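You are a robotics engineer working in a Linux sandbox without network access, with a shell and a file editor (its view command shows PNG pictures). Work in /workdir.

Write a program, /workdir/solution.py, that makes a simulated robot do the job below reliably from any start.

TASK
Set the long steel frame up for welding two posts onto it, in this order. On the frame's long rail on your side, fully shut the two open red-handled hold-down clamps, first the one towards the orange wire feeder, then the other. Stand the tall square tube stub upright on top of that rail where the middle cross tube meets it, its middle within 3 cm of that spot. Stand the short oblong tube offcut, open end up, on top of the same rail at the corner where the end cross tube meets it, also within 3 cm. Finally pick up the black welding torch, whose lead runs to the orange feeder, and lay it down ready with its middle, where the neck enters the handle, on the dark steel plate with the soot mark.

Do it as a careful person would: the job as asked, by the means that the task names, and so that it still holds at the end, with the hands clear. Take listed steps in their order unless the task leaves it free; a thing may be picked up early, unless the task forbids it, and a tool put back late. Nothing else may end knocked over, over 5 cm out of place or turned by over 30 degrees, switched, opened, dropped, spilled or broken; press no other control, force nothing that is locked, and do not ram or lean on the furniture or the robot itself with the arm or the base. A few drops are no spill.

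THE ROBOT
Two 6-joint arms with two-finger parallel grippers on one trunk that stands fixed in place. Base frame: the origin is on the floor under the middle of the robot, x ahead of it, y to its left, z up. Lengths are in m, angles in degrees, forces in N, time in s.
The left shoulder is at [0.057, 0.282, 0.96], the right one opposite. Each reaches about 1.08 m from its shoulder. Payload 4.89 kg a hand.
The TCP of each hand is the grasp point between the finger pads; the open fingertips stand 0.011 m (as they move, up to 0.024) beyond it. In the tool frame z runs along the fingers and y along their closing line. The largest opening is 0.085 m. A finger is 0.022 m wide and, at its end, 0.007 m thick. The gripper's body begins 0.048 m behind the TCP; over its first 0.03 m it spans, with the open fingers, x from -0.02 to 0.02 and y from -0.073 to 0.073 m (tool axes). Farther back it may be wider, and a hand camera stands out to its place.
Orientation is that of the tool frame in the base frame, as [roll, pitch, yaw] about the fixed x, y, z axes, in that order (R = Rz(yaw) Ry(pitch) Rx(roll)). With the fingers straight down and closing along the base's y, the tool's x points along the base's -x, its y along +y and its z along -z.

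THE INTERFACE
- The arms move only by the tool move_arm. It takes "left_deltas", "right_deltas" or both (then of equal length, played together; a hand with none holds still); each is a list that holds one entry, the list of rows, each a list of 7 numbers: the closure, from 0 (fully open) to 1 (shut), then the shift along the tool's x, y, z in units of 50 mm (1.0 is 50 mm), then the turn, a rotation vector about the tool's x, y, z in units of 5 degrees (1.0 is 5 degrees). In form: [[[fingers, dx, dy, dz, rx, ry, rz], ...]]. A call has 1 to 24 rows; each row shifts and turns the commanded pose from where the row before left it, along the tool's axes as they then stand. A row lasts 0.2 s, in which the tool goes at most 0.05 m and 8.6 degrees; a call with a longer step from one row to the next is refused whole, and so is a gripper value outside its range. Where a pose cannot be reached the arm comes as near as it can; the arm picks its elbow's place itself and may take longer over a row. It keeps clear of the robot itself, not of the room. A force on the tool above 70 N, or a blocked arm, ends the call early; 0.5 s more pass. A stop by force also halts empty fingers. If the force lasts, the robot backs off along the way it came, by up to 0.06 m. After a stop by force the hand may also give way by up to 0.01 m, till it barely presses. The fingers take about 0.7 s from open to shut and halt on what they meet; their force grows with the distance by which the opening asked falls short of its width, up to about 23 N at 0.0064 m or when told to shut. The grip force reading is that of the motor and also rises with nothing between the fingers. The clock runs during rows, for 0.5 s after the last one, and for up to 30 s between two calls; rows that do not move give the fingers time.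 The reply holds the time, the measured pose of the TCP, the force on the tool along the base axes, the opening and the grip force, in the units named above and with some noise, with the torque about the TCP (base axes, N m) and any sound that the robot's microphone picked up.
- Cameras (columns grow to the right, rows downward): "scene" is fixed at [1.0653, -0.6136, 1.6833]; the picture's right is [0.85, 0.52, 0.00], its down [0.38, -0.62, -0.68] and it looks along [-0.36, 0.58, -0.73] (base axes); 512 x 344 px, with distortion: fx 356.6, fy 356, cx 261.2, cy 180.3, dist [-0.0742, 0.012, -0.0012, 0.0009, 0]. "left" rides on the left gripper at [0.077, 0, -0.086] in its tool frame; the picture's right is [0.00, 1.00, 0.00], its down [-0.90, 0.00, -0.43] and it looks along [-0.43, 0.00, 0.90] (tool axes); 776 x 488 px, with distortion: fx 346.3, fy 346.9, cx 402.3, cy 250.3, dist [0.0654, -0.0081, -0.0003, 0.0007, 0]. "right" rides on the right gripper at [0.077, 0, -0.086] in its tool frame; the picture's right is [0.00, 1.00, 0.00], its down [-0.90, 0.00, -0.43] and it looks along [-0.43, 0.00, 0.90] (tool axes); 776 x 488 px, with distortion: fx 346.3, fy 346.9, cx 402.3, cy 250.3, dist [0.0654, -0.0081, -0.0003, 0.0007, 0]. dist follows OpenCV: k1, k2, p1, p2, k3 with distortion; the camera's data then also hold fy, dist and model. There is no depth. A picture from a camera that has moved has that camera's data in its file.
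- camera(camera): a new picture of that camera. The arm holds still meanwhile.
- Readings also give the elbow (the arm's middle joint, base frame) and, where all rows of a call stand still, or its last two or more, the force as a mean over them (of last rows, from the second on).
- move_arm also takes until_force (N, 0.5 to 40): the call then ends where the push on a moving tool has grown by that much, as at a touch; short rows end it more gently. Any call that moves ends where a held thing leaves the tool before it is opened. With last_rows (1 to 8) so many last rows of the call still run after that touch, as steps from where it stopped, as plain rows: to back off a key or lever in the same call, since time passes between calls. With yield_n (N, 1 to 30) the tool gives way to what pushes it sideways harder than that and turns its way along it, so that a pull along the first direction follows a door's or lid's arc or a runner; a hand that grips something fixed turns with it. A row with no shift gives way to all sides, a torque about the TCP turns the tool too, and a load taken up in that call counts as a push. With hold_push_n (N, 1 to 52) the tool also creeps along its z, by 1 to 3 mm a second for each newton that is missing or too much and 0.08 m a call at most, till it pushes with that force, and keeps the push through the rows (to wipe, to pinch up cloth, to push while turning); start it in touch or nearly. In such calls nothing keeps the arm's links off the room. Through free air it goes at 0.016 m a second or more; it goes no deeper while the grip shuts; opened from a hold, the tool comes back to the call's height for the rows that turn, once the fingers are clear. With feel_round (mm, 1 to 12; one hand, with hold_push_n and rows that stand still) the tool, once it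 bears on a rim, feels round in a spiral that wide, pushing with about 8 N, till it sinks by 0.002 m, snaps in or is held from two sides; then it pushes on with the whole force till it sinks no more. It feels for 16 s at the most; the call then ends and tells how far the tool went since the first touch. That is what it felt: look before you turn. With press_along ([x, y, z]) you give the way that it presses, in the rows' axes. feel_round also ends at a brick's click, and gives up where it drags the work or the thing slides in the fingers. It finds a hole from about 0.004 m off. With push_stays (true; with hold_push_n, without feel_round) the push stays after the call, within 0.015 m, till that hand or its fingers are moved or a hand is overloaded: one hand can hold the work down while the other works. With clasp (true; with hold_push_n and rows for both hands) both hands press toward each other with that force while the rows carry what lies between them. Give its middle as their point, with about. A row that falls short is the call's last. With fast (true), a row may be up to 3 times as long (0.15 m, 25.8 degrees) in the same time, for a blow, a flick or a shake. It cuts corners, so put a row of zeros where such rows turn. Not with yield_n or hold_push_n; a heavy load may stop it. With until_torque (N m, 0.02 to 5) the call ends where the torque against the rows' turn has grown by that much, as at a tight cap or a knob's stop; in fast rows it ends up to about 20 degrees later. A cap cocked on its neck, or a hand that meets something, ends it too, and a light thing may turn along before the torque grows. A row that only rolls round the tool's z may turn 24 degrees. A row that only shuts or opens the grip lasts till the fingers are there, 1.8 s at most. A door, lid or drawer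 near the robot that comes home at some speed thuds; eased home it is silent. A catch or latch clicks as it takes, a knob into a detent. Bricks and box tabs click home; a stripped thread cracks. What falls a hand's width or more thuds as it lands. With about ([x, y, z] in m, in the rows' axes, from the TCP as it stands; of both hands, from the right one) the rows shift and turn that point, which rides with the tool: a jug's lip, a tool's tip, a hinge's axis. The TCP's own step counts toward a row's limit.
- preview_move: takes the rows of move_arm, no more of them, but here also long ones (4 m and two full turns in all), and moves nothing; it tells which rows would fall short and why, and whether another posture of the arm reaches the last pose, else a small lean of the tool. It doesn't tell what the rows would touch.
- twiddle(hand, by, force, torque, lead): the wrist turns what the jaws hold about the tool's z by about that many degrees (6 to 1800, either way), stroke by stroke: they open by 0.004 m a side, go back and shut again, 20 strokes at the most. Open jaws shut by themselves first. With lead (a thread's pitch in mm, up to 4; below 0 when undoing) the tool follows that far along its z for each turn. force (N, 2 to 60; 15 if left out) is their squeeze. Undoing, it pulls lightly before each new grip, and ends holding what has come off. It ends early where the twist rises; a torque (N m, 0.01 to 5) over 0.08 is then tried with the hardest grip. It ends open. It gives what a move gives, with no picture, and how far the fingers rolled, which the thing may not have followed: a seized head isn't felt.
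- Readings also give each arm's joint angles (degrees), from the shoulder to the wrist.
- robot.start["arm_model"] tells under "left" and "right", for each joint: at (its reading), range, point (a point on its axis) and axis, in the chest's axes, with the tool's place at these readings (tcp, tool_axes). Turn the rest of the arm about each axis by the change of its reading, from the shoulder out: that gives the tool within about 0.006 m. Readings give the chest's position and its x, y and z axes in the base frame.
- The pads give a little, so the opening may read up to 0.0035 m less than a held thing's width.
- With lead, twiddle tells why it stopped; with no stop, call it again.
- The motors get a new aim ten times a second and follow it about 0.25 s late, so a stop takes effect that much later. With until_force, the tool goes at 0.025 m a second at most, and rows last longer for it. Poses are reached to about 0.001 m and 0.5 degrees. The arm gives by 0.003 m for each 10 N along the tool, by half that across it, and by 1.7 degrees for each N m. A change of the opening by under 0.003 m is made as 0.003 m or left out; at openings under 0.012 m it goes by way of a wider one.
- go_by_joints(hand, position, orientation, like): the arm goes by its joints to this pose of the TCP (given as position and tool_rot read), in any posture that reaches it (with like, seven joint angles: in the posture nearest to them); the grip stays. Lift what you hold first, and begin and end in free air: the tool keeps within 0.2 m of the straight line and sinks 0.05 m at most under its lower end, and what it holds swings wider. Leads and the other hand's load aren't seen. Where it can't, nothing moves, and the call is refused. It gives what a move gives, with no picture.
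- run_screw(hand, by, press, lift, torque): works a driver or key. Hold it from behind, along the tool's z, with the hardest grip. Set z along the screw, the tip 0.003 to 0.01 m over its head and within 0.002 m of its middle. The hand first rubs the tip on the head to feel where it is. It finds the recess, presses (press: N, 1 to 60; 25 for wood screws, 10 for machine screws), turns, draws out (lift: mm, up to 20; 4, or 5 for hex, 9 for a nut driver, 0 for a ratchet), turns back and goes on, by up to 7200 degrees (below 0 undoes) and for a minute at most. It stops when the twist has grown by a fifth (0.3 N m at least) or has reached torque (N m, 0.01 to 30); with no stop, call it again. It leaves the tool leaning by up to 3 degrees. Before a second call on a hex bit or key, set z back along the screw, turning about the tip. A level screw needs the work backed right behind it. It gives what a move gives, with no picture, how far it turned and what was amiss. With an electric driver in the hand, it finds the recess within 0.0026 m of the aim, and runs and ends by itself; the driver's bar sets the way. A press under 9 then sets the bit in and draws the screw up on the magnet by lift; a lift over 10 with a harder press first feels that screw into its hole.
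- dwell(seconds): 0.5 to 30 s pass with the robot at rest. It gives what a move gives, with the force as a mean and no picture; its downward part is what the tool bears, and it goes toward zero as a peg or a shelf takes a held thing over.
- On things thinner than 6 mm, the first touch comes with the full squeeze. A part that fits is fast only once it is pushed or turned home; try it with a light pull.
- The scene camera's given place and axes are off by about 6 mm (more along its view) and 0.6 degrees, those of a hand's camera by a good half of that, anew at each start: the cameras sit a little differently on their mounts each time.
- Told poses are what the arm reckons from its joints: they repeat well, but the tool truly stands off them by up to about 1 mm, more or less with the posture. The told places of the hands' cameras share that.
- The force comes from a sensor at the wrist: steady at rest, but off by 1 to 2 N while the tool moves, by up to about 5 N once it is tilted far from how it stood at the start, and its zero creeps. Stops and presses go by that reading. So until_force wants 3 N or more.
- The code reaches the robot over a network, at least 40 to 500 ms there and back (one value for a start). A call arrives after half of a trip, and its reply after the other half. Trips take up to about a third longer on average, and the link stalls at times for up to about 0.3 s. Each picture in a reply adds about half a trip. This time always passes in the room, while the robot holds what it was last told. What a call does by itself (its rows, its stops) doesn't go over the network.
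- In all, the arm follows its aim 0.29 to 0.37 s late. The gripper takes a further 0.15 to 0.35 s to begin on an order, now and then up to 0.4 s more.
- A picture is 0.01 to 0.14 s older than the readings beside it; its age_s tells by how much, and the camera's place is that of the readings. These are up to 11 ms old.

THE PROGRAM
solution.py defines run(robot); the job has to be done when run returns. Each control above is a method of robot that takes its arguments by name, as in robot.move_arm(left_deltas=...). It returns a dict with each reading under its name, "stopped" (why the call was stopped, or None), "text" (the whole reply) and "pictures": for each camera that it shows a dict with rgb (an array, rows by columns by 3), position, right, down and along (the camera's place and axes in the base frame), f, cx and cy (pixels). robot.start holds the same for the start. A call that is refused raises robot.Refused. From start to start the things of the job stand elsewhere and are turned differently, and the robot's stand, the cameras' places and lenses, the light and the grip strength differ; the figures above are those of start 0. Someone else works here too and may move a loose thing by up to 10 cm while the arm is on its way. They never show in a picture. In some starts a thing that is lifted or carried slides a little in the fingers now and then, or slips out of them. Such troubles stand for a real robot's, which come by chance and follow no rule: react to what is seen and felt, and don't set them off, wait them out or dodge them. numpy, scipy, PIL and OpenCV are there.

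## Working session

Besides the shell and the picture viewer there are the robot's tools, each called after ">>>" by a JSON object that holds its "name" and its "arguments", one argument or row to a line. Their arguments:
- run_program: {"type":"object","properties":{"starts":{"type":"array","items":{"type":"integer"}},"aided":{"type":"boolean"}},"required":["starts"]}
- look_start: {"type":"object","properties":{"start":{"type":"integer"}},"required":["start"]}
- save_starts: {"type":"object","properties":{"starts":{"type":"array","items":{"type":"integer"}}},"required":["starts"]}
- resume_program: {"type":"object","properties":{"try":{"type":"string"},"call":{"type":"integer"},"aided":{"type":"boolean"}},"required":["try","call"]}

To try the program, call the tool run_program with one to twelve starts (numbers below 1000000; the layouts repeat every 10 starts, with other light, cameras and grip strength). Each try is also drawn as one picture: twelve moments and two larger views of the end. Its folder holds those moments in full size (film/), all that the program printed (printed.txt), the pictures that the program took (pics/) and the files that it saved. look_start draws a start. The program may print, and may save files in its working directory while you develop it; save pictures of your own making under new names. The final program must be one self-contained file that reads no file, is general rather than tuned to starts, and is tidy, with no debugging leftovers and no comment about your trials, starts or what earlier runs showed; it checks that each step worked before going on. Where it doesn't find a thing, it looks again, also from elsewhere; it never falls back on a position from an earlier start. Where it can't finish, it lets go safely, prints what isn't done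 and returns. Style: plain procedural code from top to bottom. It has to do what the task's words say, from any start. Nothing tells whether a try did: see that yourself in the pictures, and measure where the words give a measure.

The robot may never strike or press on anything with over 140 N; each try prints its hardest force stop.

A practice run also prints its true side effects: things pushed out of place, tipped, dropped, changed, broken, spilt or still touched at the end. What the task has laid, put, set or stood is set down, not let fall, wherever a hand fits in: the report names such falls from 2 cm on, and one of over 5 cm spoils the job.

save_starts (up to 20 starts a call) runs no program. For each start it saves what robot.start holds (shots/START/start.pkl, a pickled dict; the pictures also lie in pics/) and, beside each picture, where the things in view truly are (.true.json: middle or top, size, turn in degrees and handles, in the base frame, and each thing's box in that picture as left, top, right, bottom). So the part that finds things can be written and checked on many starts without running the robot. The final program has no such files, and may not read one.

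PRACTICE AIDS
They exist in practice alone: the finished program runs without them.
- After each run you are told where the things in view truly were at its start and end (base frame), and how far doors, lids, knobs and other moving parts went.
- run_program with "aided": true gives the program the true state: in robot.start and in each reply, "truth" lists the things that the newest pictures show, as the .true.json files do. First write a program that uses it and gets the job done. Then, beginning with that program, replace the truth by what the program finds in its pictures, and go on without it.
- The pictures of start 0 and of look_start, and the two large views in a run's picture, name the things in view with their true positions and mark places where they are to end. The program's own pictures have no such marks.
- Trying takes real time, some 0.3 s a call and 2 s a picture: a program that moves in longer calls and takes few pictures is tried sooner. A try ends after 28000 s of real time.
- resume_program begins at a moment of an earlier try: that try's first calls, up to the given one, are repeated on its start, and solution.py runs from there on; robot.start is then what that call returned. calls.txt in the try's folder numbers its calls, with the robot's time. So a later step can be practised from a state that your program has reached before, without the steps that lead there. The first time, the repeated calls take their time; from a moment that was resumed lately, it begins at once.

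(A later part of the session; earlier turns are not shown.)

>>> {"name": "run_program", "arguments": {
  "starts": [30],
  "aided": true
}}

```text
start 30: the program ran to its end; ended at 522 s after 229 calls; force stops 0; side effects: stub tipped; picture: runs/009_start30/film.png
truly, at the start (base frame, m): plain rail near clamp middle [0.807, 0.197, 0.984], turned to 62.0 degrees (shut 0.0, open 62.0); plain rail far clamp middle [0.811, -0.284, 0.984], turned to 62.0 degrees (shut 0.0, open 62.0); square tube stub middle [0.653, -0.445, 0.8], turned 85.0 degrees; part-welded steel frame middle [0.999, -0.256, 0.91], turned 180.0 degrees; tube offcut middle [0.656, -0.139, 0.777], turned -135.0 degrees; black welding torch middle [0.707, 0.364, 0.773], turned 44.0 degrees; wide test plate middle [0.716, 0.01, 0.762], turned -115.0 degrees; plain rail near clamp bar middle [0.837, 0.197, 0.996], turned to 90.0 degrees (shut 0.0, open 90.0); used gas nozzle middle [0.74, 0.179, 0.774], turned 44.0 degrees
truly, at the end (base frame, m): plain rail near clamp middle [0.787, 0.197, 0.962], turned to -0.0 degrees (shut 0.0, open 62.0); plain rail far clamp middle [0.791, -0.284, 0.962], turned to -0.0 degrees (shut 0.0, open 62.0); square tube stub middle [0.707, -0.122, 0.792], turned -131.0 degrees; part-welded steel frame middle [0.999, -0.256, 0.91], turned 180.0 degrees; tube offcut middle [0.653, -0.142, 0.777], turned -139.0 degrees; black welding torch middle [0.707, 0.364, 0.773], turned 44.0 degrees; wide test plate middle [0.716, 0.01, 0.762], turned -115.0 degrees; orange wire feeder volts dial middle [0.368, 0.742, 0.94], turned to -0.0 degrees (shut -50.0, open 55.0)
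truly, parts that move: plain rail near clamp turns from 0 (shut) to 62 (open) degrees: 62 at the start, -0 to 62 on the way, -0 at the end; plain rail far clamp turns from 0 (shut) to 62 (open) degrees: 62 at the start, -0 to 62 on the way, -0 at the end; plain rail near clamp bar turns from 0 (shut) to 90 (open) degrees: 90 at the start, 0 to 90 on the way, 0 at the end; cross tube clamp bar turns from 0 (shut) to 90 (open) degrees: 0 at the start, 0 to 0 on the way, 0 at the end; plain rail far clamp bar turns from 0 (shut) to 90 (open) degrees: 90 at the start, 0 to 90 on the way, 0 at the end; cross tube clamp turns from 0 (shut) to 62 (open) degrees: -0 at the start, -0 to -0 on the way, -0 at the end; end tube clamp turns from 0 (shut) to 62 (open) degrees: -0 at the start, -0 to -0 on the way, -0 at the end; end tube clamp bar turns from 0 (shut) to 90 (open) degrees: 0 at the start, 0 to 0 on the way, 0 at the end
Not done: stand the stub; stand the offcut; lay the torch
```

```bash
cd /workdir; cat > lg.sh <<'E'
# usage: lg.sh dir [from to]  compact log
grep -v "^ *route\|^ *park" runs/$1/log.txt | grep -v " mv . .*\]  *z[0-9.]* F\[[^]]*\] w[0-9.]*  *$" | sed 's/changed by as much as was asked; the commanded pose is now the measured one//; s/the commanded pose is now the measured one//' | cut -c1-${W:-210} | sed -n "${2:-1},${3:-400}p"
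E
sh lg.sh 009_start30 | grep -v "travel.*True\|PIC" | head -120
```

```text
 true_up_camera -> None{left:[0.007 0.003 -0.006] right:[0.000 0.000 0.000]}
  search -> ([-0.007 -0.003 0.006 0.000 0.000] 0.746 198.637)
 true_up_camera -> None{left:[0.007 0.003 -0.006] right:[-0.004 0.003 -0.008]}
  search -> ([0.004 -0.003 0.008 0.000 0.000] 0.767 202.293)
 find_jig -> [0.897 -0.049 0.937 -0.018 0.000]
 shut_clamp near -> True
  grip_seen_at left [0.799 0.198 1.003] -> [0.798 0.196 1.003]
  swing_handle left [0.818 0.196 0.953 -0.018 0.000] -> None
  press_handle left [0.818 0.196 0.953 -0.018 0.000] -> True
   #22 mv l t42 [0.765 0.196 0.999] z0.9988 F[-0.1, 0.1, 1.6] w0.0000 uf6 STOP the commanded pose now lies on the row's line, as far along as the tool got 
   #23 mv l t45 [0.765 0.196 0.993] z0.9927 F[-1.8, -0.6, 3.5] w0.0000 uf40 STOP the commanded pose now lies on the row's line, as far along as the tool got 
   #25 mv l t49 [0.765 0.197 0.993] z0.9926 F[0.5, 0.3, 1.1] w0.0000 uf6 STOP the commanded pose now lies on the row's line, as far along as the tool got 
  grip_seen_at left [0.799 0.196 1.003] -> None
  grip_seen_at left [0.775 0.196 0.961] -> [0.772 0.197 0.960]
 shut_clamp far -> True
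  grip_seen_at right [0.803 -0.283 1.003] -> [0.802 -0.285 1.003]
  swing_handle right [0.822 -0.285 0.953 -0.018 0.000] -> None
  press_handle right [0.822 -0.285 0.953 -0.018 0.000] -> True
   #44 mv r t81 [0.769 -0.284 0.999] z0.9989 F[0.0, 0.8, -0.4] w0.0000 uf6 STOP the commanded pose now lies on the row's line, as far along as the tool got 
   #45 mv r t83 [0.768 -0.284 0.993] z0.9929 F[-1.8, 1.7, 2.2] w0.0000 uf40 STOP the commanded pose now lies on the row's line, as far along as the tool got 
   #47 mv r t88 [0.769 -0.285 0.993] z0.9928 F[-0.6, 0.5, 0.4] w0.0000 uf6 STOP the commanded pose now lies on the row's line, as far along as the tool got 
  grip_seen_at right [0.803 -0.285 1.003] -> None
  grip_seen_at right [0.779 -0.285 0.961] -> [0.778 -0.285 0.961]
 survey (stub offcut torch plate) -> True 16s{torch:[0.670 0.315 0.761 -88 0.000] plate:[0.715 0.009 0.759 65 0.000 0.075 0.045 0.002] stub:[0.654 -0.448 0.799 -4 0.000 0.015 0.015 0.040] offcut:[0.656 -0.141 0
 stand_tube stub -> False 142s
  plan_tube stub -> (right [0.654 -0.448 0.799 -4 0.000 0.015 0.015 0.040] [0.000 0.000 -0.004 0.000 -36 0.015 0.015 0.040] 0.070)
  move_tube -> None
   pick_tube stub right [0.654 -0.448 0.799 -4 0.000 0.015 0.015 0.040] [0.000 0.000 -0.004 0.000 -36 0.015 0.015 0.040] 0.070 -> None
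    search -> ([0.659 -0.446 0.799 -5 0.000] 0.841 80.169)
    #72 mv r t141 [0.630 -0.444 0.839] z0.8392 F[-0.9, 0.2, -0.3] w0.0705 uf10  
    search -> ([0.662 -0.446 0.799 -6 0.000] 0.815 77.784)
    #74 mv r t144 [0.660 -0.446 0.802] z0.8020 F[-0.7, 0.4, -0.3] w0.0705 uf10  
    search -> ([0.657 -0.444 0.799 -0.518 0.000] 0.876 41.800)
  survey (stub) -> True 17s{torch:[0.670 0.315 0.761 -88 0.000] plate:[0.715 0.009 0.759 65 0.000 0.075 0.045 0.002] stub:[0.654 -0.448 0.799 -4 0.000 0.015 0.015 0.040] offcut:[0.656 -0.141 0.775 44 0.000 0.01
  plan_tube stub -> (right [0.654 -0.448 0.799 -4 0.000 0.015 0.015 0.040] [0.000 0.000 -0.004 0.000 -36 0.015 0.015 0.040] 0.070)
  move_tube -> None
   pick_tube stub right [0.654 -0.448 0.799 -4 0.000 0.015 0.015 0.040] [0.000 0.000 -0.004 0.000 -36 0.015 0.015 0.040] 0.070 -> None
    search -> ([0.658 -0.447 0.799 -6 0.000] 0.832 80.156)
    #97 mv r t199 [0.630 -0.444 0.839] z0.8392 F[-0.5, 0.0, -0.6] w0.0705 uf10  
    search -> ([0.663 -0.447 0.799 -6 0.000] 0.805 77.806)
    #99 mv r t203 [0.661 -0.447 0.802] z0.8017 F[-0.4, 0.6, 0.0] w0.0705 uf10  
    search -> ([0.657 -0.446 0.799 -9 0.000] 0.878 40.859)
  survey (stub) -> True 16s{torch:[0.670 0.315 0.761 -88 0.000] plate:[0.715 0.009 0.759 65 0.000 0.075 0.045 0.002] stub:[0.655 -0.449 0.799 -4 0.000 0.015 0.015 0.040] offcut:[0.656 -0.142 0.775 44 0.000 0.01
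  plan_tube stub -> (right [0.655 -0.449 0.799 -4 0.000 0.015 0.015 0.040] [0.000 0.000 -0.004 0.000 -36 0.015 0.015 0.040] 0.070)
  move_tube -> None
   pick_tube stub right [0.655 -0.449 0.799 -4 0.000 0.015 0.015 0.040] [0.000 0.000 -0.004 0.000 -36 0.015 0.015 0.040] 0.070 -> None
    search -> ([0.660 -0.447 0.799 -5 0.000] 0.843 80.209)
    #122 mv r t257 [0.632 -0.445 0.839] z0.8387 F[-1.5, 0.7, -0.5] w0.0705 uf10  
    search -> ([0.663 -0.447 0.799 -6 0.000] 0.804 77.789)
    #124 mv r t260 [0.660 -0.447 0.802] z0.8023 F[-0.2, 0.2, -0.3] w0.0705 uf10  
    search -> ([0.657 -0.445 0.799 2 0.000] 0.889 61.600)
  survey (stub) -> True 17s{torch:[0.670 0.315 0.761 -88 0.000] plate:[0.715 0.009 0.759 65 0.000 0.075 0.045 0.002] stub:[0.654 -0.449 0.799 -4 0.000 0.015 0.015 0.040] offcut:[0.656 -0.141 0.775 44 0.000 0.01
  plan_tube stub -> (right [0.654 -0.449 0.799 -4 0.000 0.015 0.015 0.040] [0.000 0.000 -0.004 0.000 -36 0.015 0.015 0.040] 0.070)
  move_tube -> None 3s
   pick_tube stub right [0.654 -0.449 0.799 -4 0.000 0.015 0.015 0.040] [0.000 0.000 -0.004 0.000 -36 0.015 0.015 0.040] 0.070 -> [0.657 -0.446 0.799 -0.018 0.000 0.015 0.015 0.040]
    search -> ([0.658 -0.448 0.799 -5 0.000] 0.832 80.168)
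    #147 mv r t315 [0.630 -0.445 0.839] z0.8391 F[-0.3, 0.7, -0.5] w0.0699 uf10  
    search -> ([0.662 -0.448 0.799 -6 0.000] 0.826 77.794)
    #149 mv r t319 [0.659 -0.448 0.802] z0.8025 F[-0.3, 0.5, 0.1] w0.0699 uf10  
    search -> ([0.657 -0.446 0.799 -0.018 0.000] 0.876 42.773)
   seen_in_hand right [0.000 0.000 -0.004 0.000 -36 0.015 0.015 0.040] -> [-0.003 0.000 -0.008 0.000 -33 0.015 0.015 0.040]
    search -> ([-0.003 0.000 -0.008 0.000 -33] 0.861 44.744)
    search -> ([-0.003 -0.000 -0.010 0.000 -31] 0.868 44.287)
   set_tube_down stub right [-0.003 0.000 -0.008 0.000 -33 0.015 0.015 0.040] -> True
    seen_in_hand right [-0.003 0.000 -0.008 0.000 -33 0.015 0.015 0.040] -> [-0.003 0.000 -0.007 0.000 -30 0.015 0.015 0.040]
     search -> ([-0.003 0.000 -0.007 0.000 -30] 0.764 43.497)
     search -> ([-0.003 0.000 -0.007 0.000 -30] 0.764 43.497)
    #157 mv r t336 [0.897 -0.048 0.983] z0.9832 F[-0.2, 1.1, 0.8] w0.0364 uf4 STOP the commanded pose now lies on the row's line, as far along as the tool got 
    seen_in_hand right [-0.003 0.000 -0.007 0.000 -30 0.015 0.015 0.040] -> [-0.003 0.000 -0.008 0.000 -32 0.015 0.015 0.040]
     search -> ([-0.003 0.000 -0.008 0.000 -32] 0.718 44.395)
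     search -> ([-0.003 0.000 -0.008 0.000 -32] 0.718 44.395)
   #160 mv r t340 [0.856 -0.049 1.052] z1.0525 F[-0.4, 0.7, 0.3] w0.0551   ['heard: thud']
   search -> ([0.900 -0.062 0.977 -17 0.000] 0.269 102.041)
  survey (stub) -> True 16s{torch:[0.670 0.315 0.761 -88 0.000] plate:[0.715 0.009 0.759 65 0.000 0.075 0.045 0.002] stub:[0.788 0.124 0.772 31 90 0.015 0.015 0.040] offcut:[0.656 -0.141 0.775 44 0.000 0.015 0.
  plan_tube stub -> (left [0.788 0.124 0.772 211 -90 0.015 0.015 0.040] [0.000 0.000 -0.020 0.000 -62 0.015 0.015 0.040] 0.050)
  move_tube -> None 3s
   pick_tube stub left [0.788 0.124 0.772 211 -90 0.015 0.015 0.040] [0.000 0.000 -0.020 0.000 -62 0.015 0.015 0.040] 0.050 -> [0.787 0.124 0.772 211 -90 0.015 0.015 0.040]
    search -> ([0.787 0.125 0.772 211 -90] 0.796 62.918)
    #180 mv l t388 [0.761 0.109 0.830] z0.8299 F[0.1, -0.7, -0.3] w0.0499 uf10  
    search -> ([0.787 0.124 0.772 211 -90] 0.747 62.580)
    #182 mv l t391 [0.779 0.119 0.791] z0.7906 F[0.1, -0.2, -0.2] w0.0499 uf10  
    search -> ([0.787 0.124 0.772 211 -90] 0.715 62.322)
   seen_in_hand left [0.000 0.000 -0.020 0.000 -62 0.015 0.015 0.040] -> [-0.001 0.000 -0.021 0.000 -54 0.015 0.015 0.040]
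    search -> ([-0.001 0.000 -0.021 0.000 -54] 0.761 42.679)
    search -> ([0.019 -0.000 -0.027 0.000 -88] 0.545 72.382)
   set_tube_down stub left [-0.001 0.000 -0.021 0.000 -54 0.015 0.015 0.040] -> True
    seen_in_hand left [-0.001 0.000 -0.021 0.000 -54 0.015 0.015 0.040] -> [-0.001 0.000 -0.025 0.000 -63 0.015 0.015 0.040]
     search -> ([-0.001 0.000 -0.025 0.000 -63] 0.573 55.500)
     search -> ([0.001 0.000 -0.040 0.000 -76] 0.581 73.740)
    #190 mv l t409 [0.875 -0.050 0.991] z0.9906 F[0.9, -0.2, 0.6] w0.0299 uf4 STOP the commanded pose now lies on the row's line, as far along as the tool got 
    seen_in_hand left [-0.001 0.000 -0.025 0.000 -63 0.015 0.015 0.040] -> [-0.000 -0.000 -0.044 0.000 -77 0.015 0.015 0.040]
     search -> ([0.003 -0.000 -0.039 0.000 -68] 0.592 58.173)
     search -> ([-0.000 -0.000 -0.044 0.000 -77] 0.665 77.503)
    seen_in_hand left [-0.000 -0.000 -0.044 0.000 -77 0.015 0.015 0.040] -> [-0.003 -0.001 -0.038 0.000 -77 0.015 0.015 0.040]
     search -> ([-0.003 -0.001 -0.038 0.000 -77] 0.675 71.972)
     search -> ([-0.002 -0.000 -0.042 0.000 -78] 0.675 77.584)
    #195 mv l t416 [0.861 -0.048 0.987] z0.9873 F[0.6, -0.3, 0.1] w0.0299 uf4 STOP the commanded pose now lies on the row's line, as far along as the tool got 
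    seen_in_hand left [-0.003 -0.001 -0.038 0.000 -77 0.015 0.015 0.040] -> [-0.000 0.000 -0.042 0.000 -76 0.015 0.015 0.040]
     search -> ([-0.000 0.000 -0.042 0.000 -76] 0.608 75.761)
     search -> ([0.000 0.000 -0.043 0.000 -76] 0.616 77.593)
   search -> ([0.907 -0.062 0.977 15 0.000] 0.212 85.706)
  survey (stub) -> False 62s{torch:[0.670 0.315 0.761 -88 0.000] plate:[0.715 0.009 0.759 65 0.000 0.075 0.045 0.002] offcut:[0.654 -0.144 0.775 41 0.000 0.015 0.030 0.018]}
```

View /workdir/runs/009_start30/film.png

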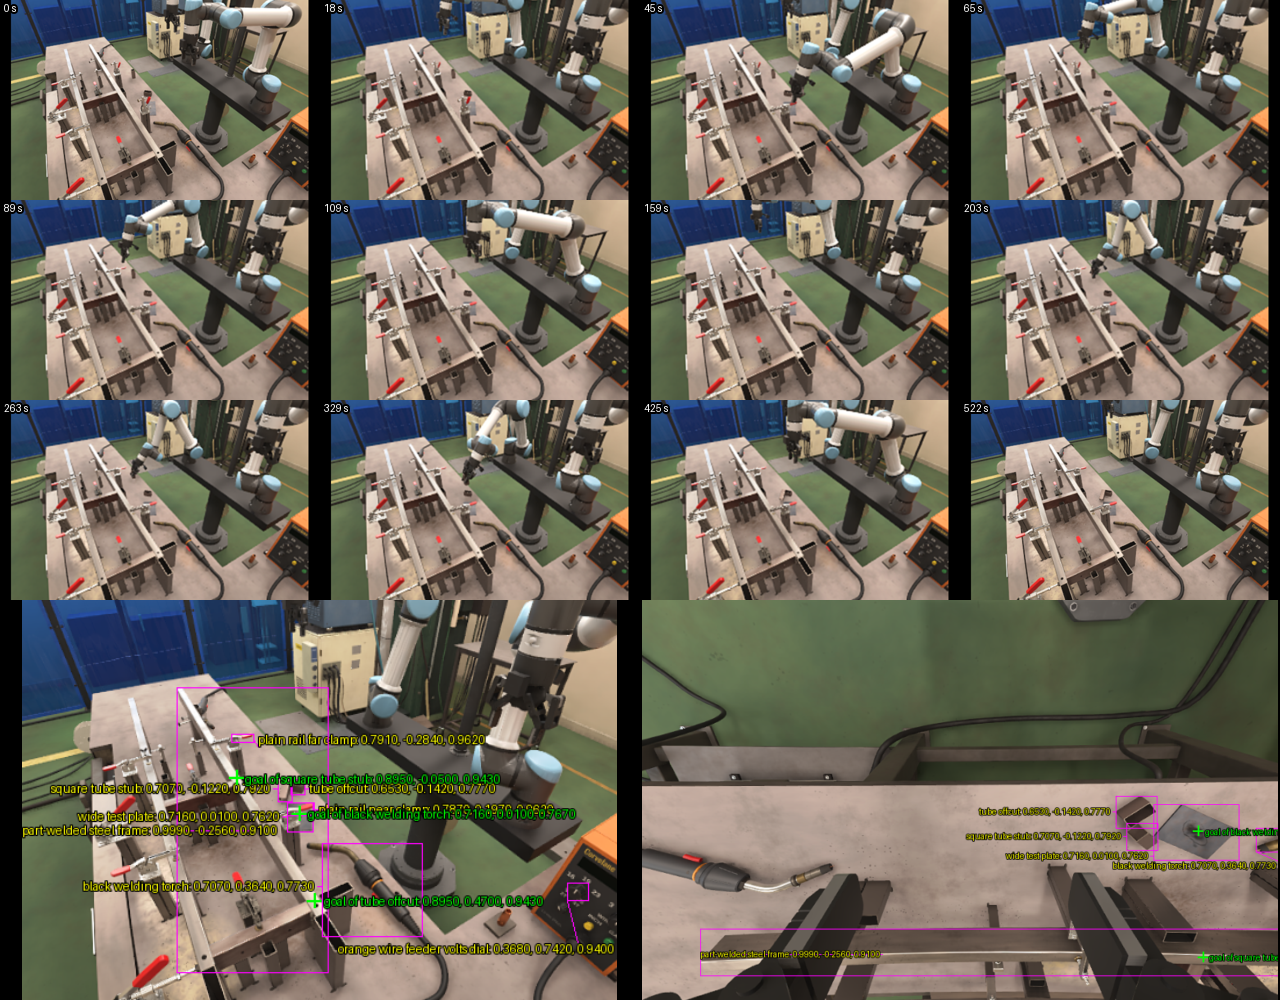

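```bash
cd /workdir && ls && wc -l src/*.py && cat build.sh && cat src/p0_head.py src/p1_geometry.py src/p2_pictures.py src/p3_models.py
```

```text
base_x.py
build.sh
dev.py
ds.py
kin.py
lg.sh
mont.py
pics
runs
shots
solution.py
src
start0
t.py
t_fing.py
t_fing2.py
t_jig.py
t_plan.py
t_tube.py
tr.py
v
vis.py
   37 src/p0_head.py
  114 src/p1_geometry.py
  102 src/p2_pictures.py
  106 src/p3_models.py
  157 src/p4_find.py
  201 src/p5_arm.py
   87 src/p6_survey.py
   71 src/p7_clamps.py
  218 src/p8_tubes.py
  109 src/p9_torch.py
   49 src/z_trace.py
 1251 total
cd /workdir; if [ "$1" = final ]; then cat src/p*.py > solution.py; else cat src/p*.py src/z_trace.py > solution.py; fi; python -c "import ast;ast.parse(open('solution.py').read())"; wc -l solution.py
"""Sets a steel frame up for welding: shuts two clamps, stands two tubes on its rail, lays the torch ready."""
import cv2
import numpy as np

SIDES = {'left': 1, 'right': -1}
FLIP = np.diag([-1.0, 1.0, -1.0])       # between the tool's axes and the hand's frame used here
FULL_OPENING = 0.085
FINGER_PARTS = 7            # the first so many of the hand's boxes can get into its camera's way
FAINT_EDGE = 0.02           # relative change of brightness per pixel that counts as half an edge
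NOTHING = np.zeros((0, 8))

TUBES = {'stub': (0.03, 0.03, 0.08), 'offcut': (0.03, 0.06, 0.035)}
PLATE = (0.15, 0.09, 0.004)

# The jig's frame: on top of the near rail where the middle cross tube meets it, y towards the feeder.
BENCH = -0.18
BENCH_EDGE = -0.3
STRIP = (-0.75, 0.7)                    # the stretch of bench along the rail on which loose things are sought
GOALS = {'stub': (0, 0, 0), 'offcut': (0, 0.517, 0)}
PIVOTS = {'near': (-0.079, 0.247, 0.016), 'far': (-0.075, -0.234, 0.016)}
OPEN_HANDLE = (-0.019, 0, 0.05)         # middle of the red grip, from the pivot
SHUT_HANDLE = (-0.043, 0, 0.008)

# The torch's frame: on the bench under the place where the neck enters the handle, x along the neck.
TORCH_RING = -0.096
TORCH_GRIP = (-0.06, 0, 0.032)
TORCH_REST = (-0.02, 0.014, 0)          # goes on the plate's middle, which then bears the head too
TORCH_PARTS = [                         # cones, from (x, y, z, radius) to (x, y, z, radius)
    ((-0.007, 0, 0.034, 0.021), (-0.064, 0, 0.030, 0.0295)),
    ((-0.104, 0, 0.027, 0.0185), (-0.210, 0, 0.020, 0.0185)),
    ((-0.217, 0, 0.020, 0.014), (-0.260, 0, 0.017, 0.010)),
    ((0.003, 0, 0.034, 0.010), (0.041, 0, 0.034, 0.010)),
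    ((0.041, 0, 0.034, 0.010), (0.064, 0.006, 0.031, 0.010)),
    ((0.064, 0.006, 0.031, 0.010), (0.087, 0.022, 0.026, 0.010)),
    ((0.087, 0.022, 0.026, 0.010), (0.150, 0.074, 0.009, 0.010))]


# ---------------------------------------------------------------- geometry
# A pose is (x, y, z, heading, tilt): a turn about the vertical, then a tilt about its own y.
# A box is a pose followed by its three half sizes.

def turn(axis, degrees):
    angle = np.radians(degrees)
    i, j = (axis + 1) % 3, (axis + 2) % 3
    matrix = np.zeros(np.shape(angle) + (3, 3))
    matrix[..., axis, axis] = 1
    matrix[..., i, i] = matrix[..., j, j] = np.cos(angle)
    matrix[..., j, i], matrix[..., i, j] = np.sin(angle), -np.sin(angle)
    return matrix


def axes_of(pose):
    pose = np.asarray(pose, float)
    return turn(2, pose[..., 3]) @ turn(1, -pose[..., 4])


def to_world(pose, points):
    """Points given in the frame of a pose (or of each of many poses), in the base frame."""
    pose = np.asarray(pose, float)
    moved = np.atleast_2d(points) @ np.swapaxes(axes_of(pose), -1, -2) + pose[..., None, :3]
    return moved if np.ndim(points) > 1 else moved[..., 0, :]


def to_local(pose, points):
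    pose = np.asarray(pose, float)
    moved = (np.atleast_2d(points) - pose[..., None, :3]) @ axes_of(pose)
    return moved if np.ndim(points) > 1 else moved[..., 0, :]


def attached(pose, parts):
    """Poses or boxes given in the frame of a pose, in the base frame."""
    placed = np.array(parts, float)
    placed[..., :3] = to_world(pose, placed[..., :3])
    placed[..., 3:5] += pose[3:5]
    return placed


def shifted(pose, x=0.0, y=0.0, z=0.0):
    return np.asarray(pose, float) + [x, y, z, 0, 0]


def wrap(angle, period=360):
    return (angle + period / 2) % period - period / 2


def unit(vectors):
    return vectors / (np.linalg.norm(vectors, axis=-1, keepdims=True) + 1e-12)


def grid(*ranges):
    return np.stack(np.meshgrid(*ranges, indexing='ij'), -1).reshape(-1, len(ranges)).astype(float)


def spread(reach, step):
    return step * np.arange(-round(reach / step), round(reach / step) + 1)


def boxes_from(spans):
    """Upright boxes from rows of (x0, x1, y0, y1, z0, z1)."""
    spans = np.reshape(spans, (-1, 3, 2))
    return np.c_[spans.mean(2), np.zeros((len(spans), 2)), np.ptp(spans, axis=2) / 2]


def distances(boxes, points):
    """From each box to each point; below zero inside it."""
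    beyond = np.abs(to_local(boxes, points)) - boxes[:, None, 5:]
    return np.linalg.norm(np.maximum(beyond, 0), axis=-1) + np.minimum(beyond.max(-1), 0)


def distance(boxes, points):
    """From each point to the nearest box."""
    return distances(boxes, np.reshape(points, (-1, 3))).min(0, initial=1).reshape(np.shape(points)[:-1])


def first_hit(boxes, eye, points):
    """The share of the way from the eye to each point at which a box is met; 1 where none is."""
    origin = to_local(boxes, eye[None])
    line = to_local(boxes, points) - origin + 1e-12
    one, other = (-boxes[:, None, 5:] - origin) / line, (boxes[:, None, 5:] - origin) / line
    enter, leave = np.minimum(one, other).max(-1), np.maximum(one, other).min(-1)
    return np.where((enter < leave) & (leave > 0), enter, 1).min(0, initial=1)


def surface(boxes, spacing=0.013):
    """Points spread over the faces of the boxes."""
    points = []
    for box in boxes:
        cube = grid(*[np.linspace(-1, 1, int(2 * half / spacing) + 2) for half in box[5:]])
        points.append(to_world(box, cube[np.abs(cube).max(1) > 0.999] * box[5:]))
    return np.vstack(points)


def height_of(box):
    return 2 * (np.abs(axes_of(box)[..., 2, :]) * box[..., 5:]).sum(-1)


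def lines(segments, spacing=0.004):
    """Points along the segments, each followed by its segment's direction."""
    rows = []
    for start, end in np.array(segments, float):
        count = max(2, round(np.linalg.norm(end - start) / spacing))
        share = (np.arange(count)[:, None] + 0.75) / (count + 0.5)
        rows.append(np.c_[start + share * (end - start), np.tile(unit(end - start), (count, 1))])
    return np.vstack(rows)


def rectangle(x0, x1, y0, y1, z):
    corners = [(x0, y0, z), (x1, y0, z), (x1, y1, z), (x0, y1, z)]
    return [(corners[k - 1], corners[k]) for k in range(4)]


# ---------------------------------------------------------------- pictures

def edge_field(rgb, scale=1):
    """Per pixel, the direction across the edge as (cos, sin) of twice its angle, times its strength."""
    shade = np.log(cv2.GaussianBlur(rgb.astype(np.float32), (0, 0), 0.8 * scale) + 15)
    gx, gy = (cv2.Sobel(shade, cv2.CV_32F, 1 - k, k, scale=scale / 8) for k in (0, 1))
    power = (gx * gx + gy * gy).mean(2)
    field = np.dstack([(gx * gx - gy * gy).mean(2), (2 * gx * gy).mean(2)])
    return field / (power + FAINT_EDGE ** 2)[..., None]


def project(view, points):
    local = (points - view['eye']) @ view['axes'].T
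    depth = np.maximum(local[..., 2], 1e-4)
    x, y = local[..., 0] / depth, local[..., 1] / depth
    k1, k2, p1, p2, k3 = view['dist']
    r = np.minimum(x * x + y * y, 3)
    gain = 1 + r * (k1 + r * (k2 + r * k3))
    distorted = np.stack([x * gain + 2 * p1 * x * y + p2 * (r + 2 * x * x),
                          y * gain + 2 * p2 * x * y + p1 * (r + 2 * y * y)], -1)
    return np.clip(distorted * view['focal'] + view['centre'], -5000, 5000)


def rays(view, pixels):
    plain = (np.reshape(pixels, (-1, 1, 2)) - view['centre']) / view['focal']
    flat = cv2.undistortPoints(plain, np.eye(3), view['dist']).reshape(-1, 2)
    return unit(np.c_[flat, np.ones(len(flat))] @ view['axes'])


def in_picture(view, pixels):
    return ((pixels > 2) & (pixels < np.array(view['rgb'].shape[1::-1]) - 3)).all(-1)


def sample(image, pixels):
    return cv2.remap(image, pixels.astype(np.float32), None, cv2.INTER_LINEAR)


def edges_of(view, scale, blur):
    if (scale, blur) not in view['edges']:
        view['edges'][scale, blur] = cv2.GaussianBlur(edge_field(view['rgb'], scale), (0, 0), blur * scale)
    return view['edges'][scale, blur]


def seen_edges(views, model, pose, others):
    """Per view, the model's edge points that can be seen, the weight of each, and how large they appear."""
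    seen = []
    for view in views:
        edges = model['edges'](to_local(pose, view['eye']))
        points = to_world(pose, edges[:, :3])
        screens = np.vstack([attached(pose, model['solid']), view['hand'], others])
        edges = edges[in_picture(view, project(view, points)) & (first_hit(screens, view['eye'], points) >= 1)]
        if len(edges) > 8:
            sight = edges[:, :3] - to_local(pose, view['eye'])
            scale = 2 if np.median(np.linalg.norm(sight, axis=1)) < model['close'] else 1
            seen.append((view, edges, np.linalg.norm(np.cross(unit(sight), edges[:, 3:]), axis=1), scale))
    return seen


def agreement(seen, poses, blur):
    """Per pose, how well the pictures' edges agree with the model's: 1 at best, 0 by chance."""
    total, weight = np.zeros(len(poses)), 1e-9
    for view, edges, weights, scale in seen:
        for first in range(0, len(poses), 2000):
            some = poses[first:first + 2000]
            pixels = project(view, to_world(some, edges[:, :3]))
            along = unit(project(view, to_world(some, edges[:, :3] + 0.001 * edges[:, 3:])) - pixels)
            field = sample(edges_of(view, scale, blur), pixels)
            dx, dy = along[..., 0], along[..., 1]
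            match = field[..., 0] * (dy * dy - dx * dx) - field[..., 1] * 2 * dx * dy
            total[first:first + 2000] += match @ weights
        weight += weights.sum()
    return total / weight


def fit(views, model, pose, steps, others=NOTHING, blurs=(3, 2, 1, 1)):
    """Moves the model by ever finer steps to where it best agrees with the pictures.

    Returns its pose, that agreement, and how many of its edge points were seen."""
    pose = np.array(pose, float)
    moves = grid(*[(0, -step, step) if step else (0,) for step in steps])
    for blur in blurs:
        seen = seen_edges(views, model, pose, others)
        for _ in range(6):
            scores = agreement(seen, pose + moves, blur)
            pose += moves[scores.argmax()]
            if scores.argmax() == 0:
                break
        moves = moves / 2
    return pose, scores.max(), sum(weights.sum() for _, _, weights, _ in seen)


def search(views, model, pose, shifts, steps, others=NOTHING):
    """Like fit, but begun from the best of many shifts of the pose."""
    scores = agreement(seen_edges(views, model, pose, others), pose + shifts, 2)
    return fit(views, model, pose + shifts[scores.argmax()], steps, others, blurs=(2, 1, 1))


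def wire_model(edges, solid=NOTHING, close=0.2):
    """Edges, the boxes of the thing that may hide them, and the range under which they look coarse."""
    return {'edges': edges if callable(edges) else lambda eye: edges, 'solid': solid, 'close': close}


# ---------------------------------------------------------------- shapes
# The hand's frame: z back along the fingers, y their closing line, the camera on the side of -x.

def finger_reach(width):
    """How far the fingertips stand beyond the TCP at this opening."""
    return 0.024 - 0.013 * (width / FULL_OPENING) ** 2


def hand_boxes(width):
    inner, tip, knuckle = width / 2, -finger_reach(width), 0.062 + 0.13 * width
    spans = []
    for side in (-1, 1):
        for half, thick, low, high in ((0.011, 0.008, tip, tip + 0.012),
                                       (0.011, 0.014, tip + 0.012, tip + 0.038),
                                       (0.018, 0.03, tip + 0.038, 0.048)):
            spans.append((-half, half, *sorted((side * inner, side * (inner + thick))), low, high))
    return boxes_from(spans + [(-0.02, 0.02, -knuckle, knuckle, 0.048, 0.078),
                               (-0.04, 0.04, -0.06, 0.06, 0.078, 0.11),
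                               (-0.04, 0.04, -0.04, 0.04, 0.11, 0.19),
                               (0.04, 0.07, -0.02, 0.02, 0.075, 0.12),
                               (-0.102, -0.04, -0.022, 0.022, 0.072, 0.115)])


def finger_model():
    """The edges of the open finger pads that the hand's own camera sees."""
    segments = []
    for side in (-1, 1):
        face, near, far = side * FULL_OPENING / 2, side * 0.044, side * 0.049
        corners = [(-0.011, near, -0.011), (-0.011, near, 0.0258), (-0.011, far, 0.0258), (-0.011, far, -0.011)]
        segments += [(corners[k - 1], corners[k]) for k in range(4)]
        segments += [((-0.007, face, -0.011), (0.007, face, -0.011)), ((0.011, face, -0.006), (0.011, face, 0.0258))]
    return wire_model(lines(segments, 0.002), close=0)


def tube_model(size):
    """An open tube along z, with walls 2 mm thick."""
    x, y, z = np.array(size) / 2
    segments = [((i * x, j * y, -z), (i * x, j * y, z)) for i in (-1, 1) for j in (-1, 1)]
    for inset in (0, 0.002):
        for end in (-z, z):
            segments += rectangle(inset - x, x - inset, inset - y, y - inset, end)
    x, y, z = x - 0.0004, y - 0.0004, z - 0.0004
    walls = boxes_from([(-x, 0.0012 - x, -y, y, -z, z), (x - 0.0012, x, -y, y, -z, z),
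                        (-x, x, -y, 0.0012 - y, -z, z), (-x, x, y - 0.0012, y, -z, z)])
    return wire_model(lines(segments), walls)


def plate_model():
    x, y, z = np.array(PLATE) / 2
    return wire_model(lines(rectangle(-x, x, -y, y, z)))


def torch_edges(eye):
    """The torch's outline as seen from the eye, and the rings round its handle."""
    segments = []
    for start, end in np.array(TORCH_PARTS):
        aside = unit(np.cross(end[:3] - start[:3], start[:3] - eye))
        segments += [(start[:3] + side * start[3] * aside, end[:3] + side * end[3] * aside) for side in (-1, 1)]
    for x, z, radius in ((-0.007, 0.034, 0.021), (TORCH_RING - 0.003, 0.028, 0.02), (TORCH_RING + 0.003, 0.028, 0.02)):
        angles = np.arctan2(eye[2] - z, eye[1]) + np.linspace(-1, 1, 5)
        arc = np.c_[np.full(5, x), radius * np.cos(angles), z + radius * np.sin(angles)]
        segments += zip(arc[:-1], arc[1:])
    return lines(segments)


def torch_boxes():
    boxes = []
    for start, end in np.array(TORCH_PARTS):
        span, radius = end[:3] - start[:3], max(start[3], end[3])
        boxes.append([*(start[:3] + span / 2), np.degrees(np.arctan2(span[1], span[0])), 0,
                      np.linalg.norm(span) / 2 + 0.01, radius, radius])
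    return np.array(boxes)


def jig_model():
    """The near rail, the two cross tubes that meet it, and the rims of the stops that it lies against."""
    rail = [((-0.0155, -0.7, 0), (-0.0155, 0.55, 0)), ((0.0125, -0.7, 0), (0.0125, 0.55, 0))]
    details = [((0.02, y, 0), (0.1, y, 0)) for y in (-0.014, 0.0145, 0.502, 0.532)]
    details += rectangle(-0.094, -0.0155, 0.5045, 0.528, -0.005) + rectangle(-0.0075, 0.0155, 0.5515, 0.636, -0.005)
    details += rectangle(-0.042, -0.017, -0.06, -0.002, -0.025) + rectangle(-0.042, -0.017, -0.772, -0.713, -0.027)
    return wire_model(np.vstack([lines(rail, 0.02), lines(details)]))


def jig_boxes():
    """The bench and all that is fixed on it, with the clamps shut."""
    spans = [(BENCH_EDGE, 0.5, -1.5, 1.5, BENCH - 0.1, BENCH),
             (-0.015, 0.015, -0.96, 0.55, -0.06, 0),                # near rail
             (0.03, 0.35, -0.96, 0.64, BENCH, 0),                   # the rest of the frame
             (0.1, 0.35, -0.96, 0.64, 0, 0.09),                     # and its other clamps
             (-0.096, -0.015, 0.503, 0.53, BENCH, -0.004),          # stops
             (-0.01, 0.017, 0.55, 0.638, BENCH, -0.004),
             (-0.044, -0.015, -0.062, 0, BENCH, -0.024),
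             (-0.044, -0.015, -0.776, -0.648, BENCH, -0.024),
             (-0.016, 0.03, 0.485, 0.55, BENCH, -0.06),             # props under the rail
             (-0.016, 0.03, -0.06, 0.05, BENCH, -0.06),
             (-0.3, -0.04, -1.3, -0.765, BENCH, BENCH + 0.06),      # the other torch
             (-1.0, -0.52, 0.73, 1.1, BENCH - 0.1, 0.2),            # feeder
             (-0.52, -0.3, 0.66, 1.1, BENCH - 0.1, BENCH + 0.08)]
    for x, y, z in PIVOTS.values():
        spans += [(x - 0.005, x + 0.045, y - 0.018, y + 0.018, BENCH, z - 0.04),
                  (x - 0.011, x + 0.05, y - 0.022, y + 0.022, z - 0.04, z - 0.015),
                  (x - 0.01, x + 0.095, y - 0.012, y + 0.012, z - 0.015, z + 0.045),
                  (x - 0.063, x - 0.01, y - 0.01, y + 0.01, z - 0.003, z + 0.017)]
    return boxes_from(spans)
```

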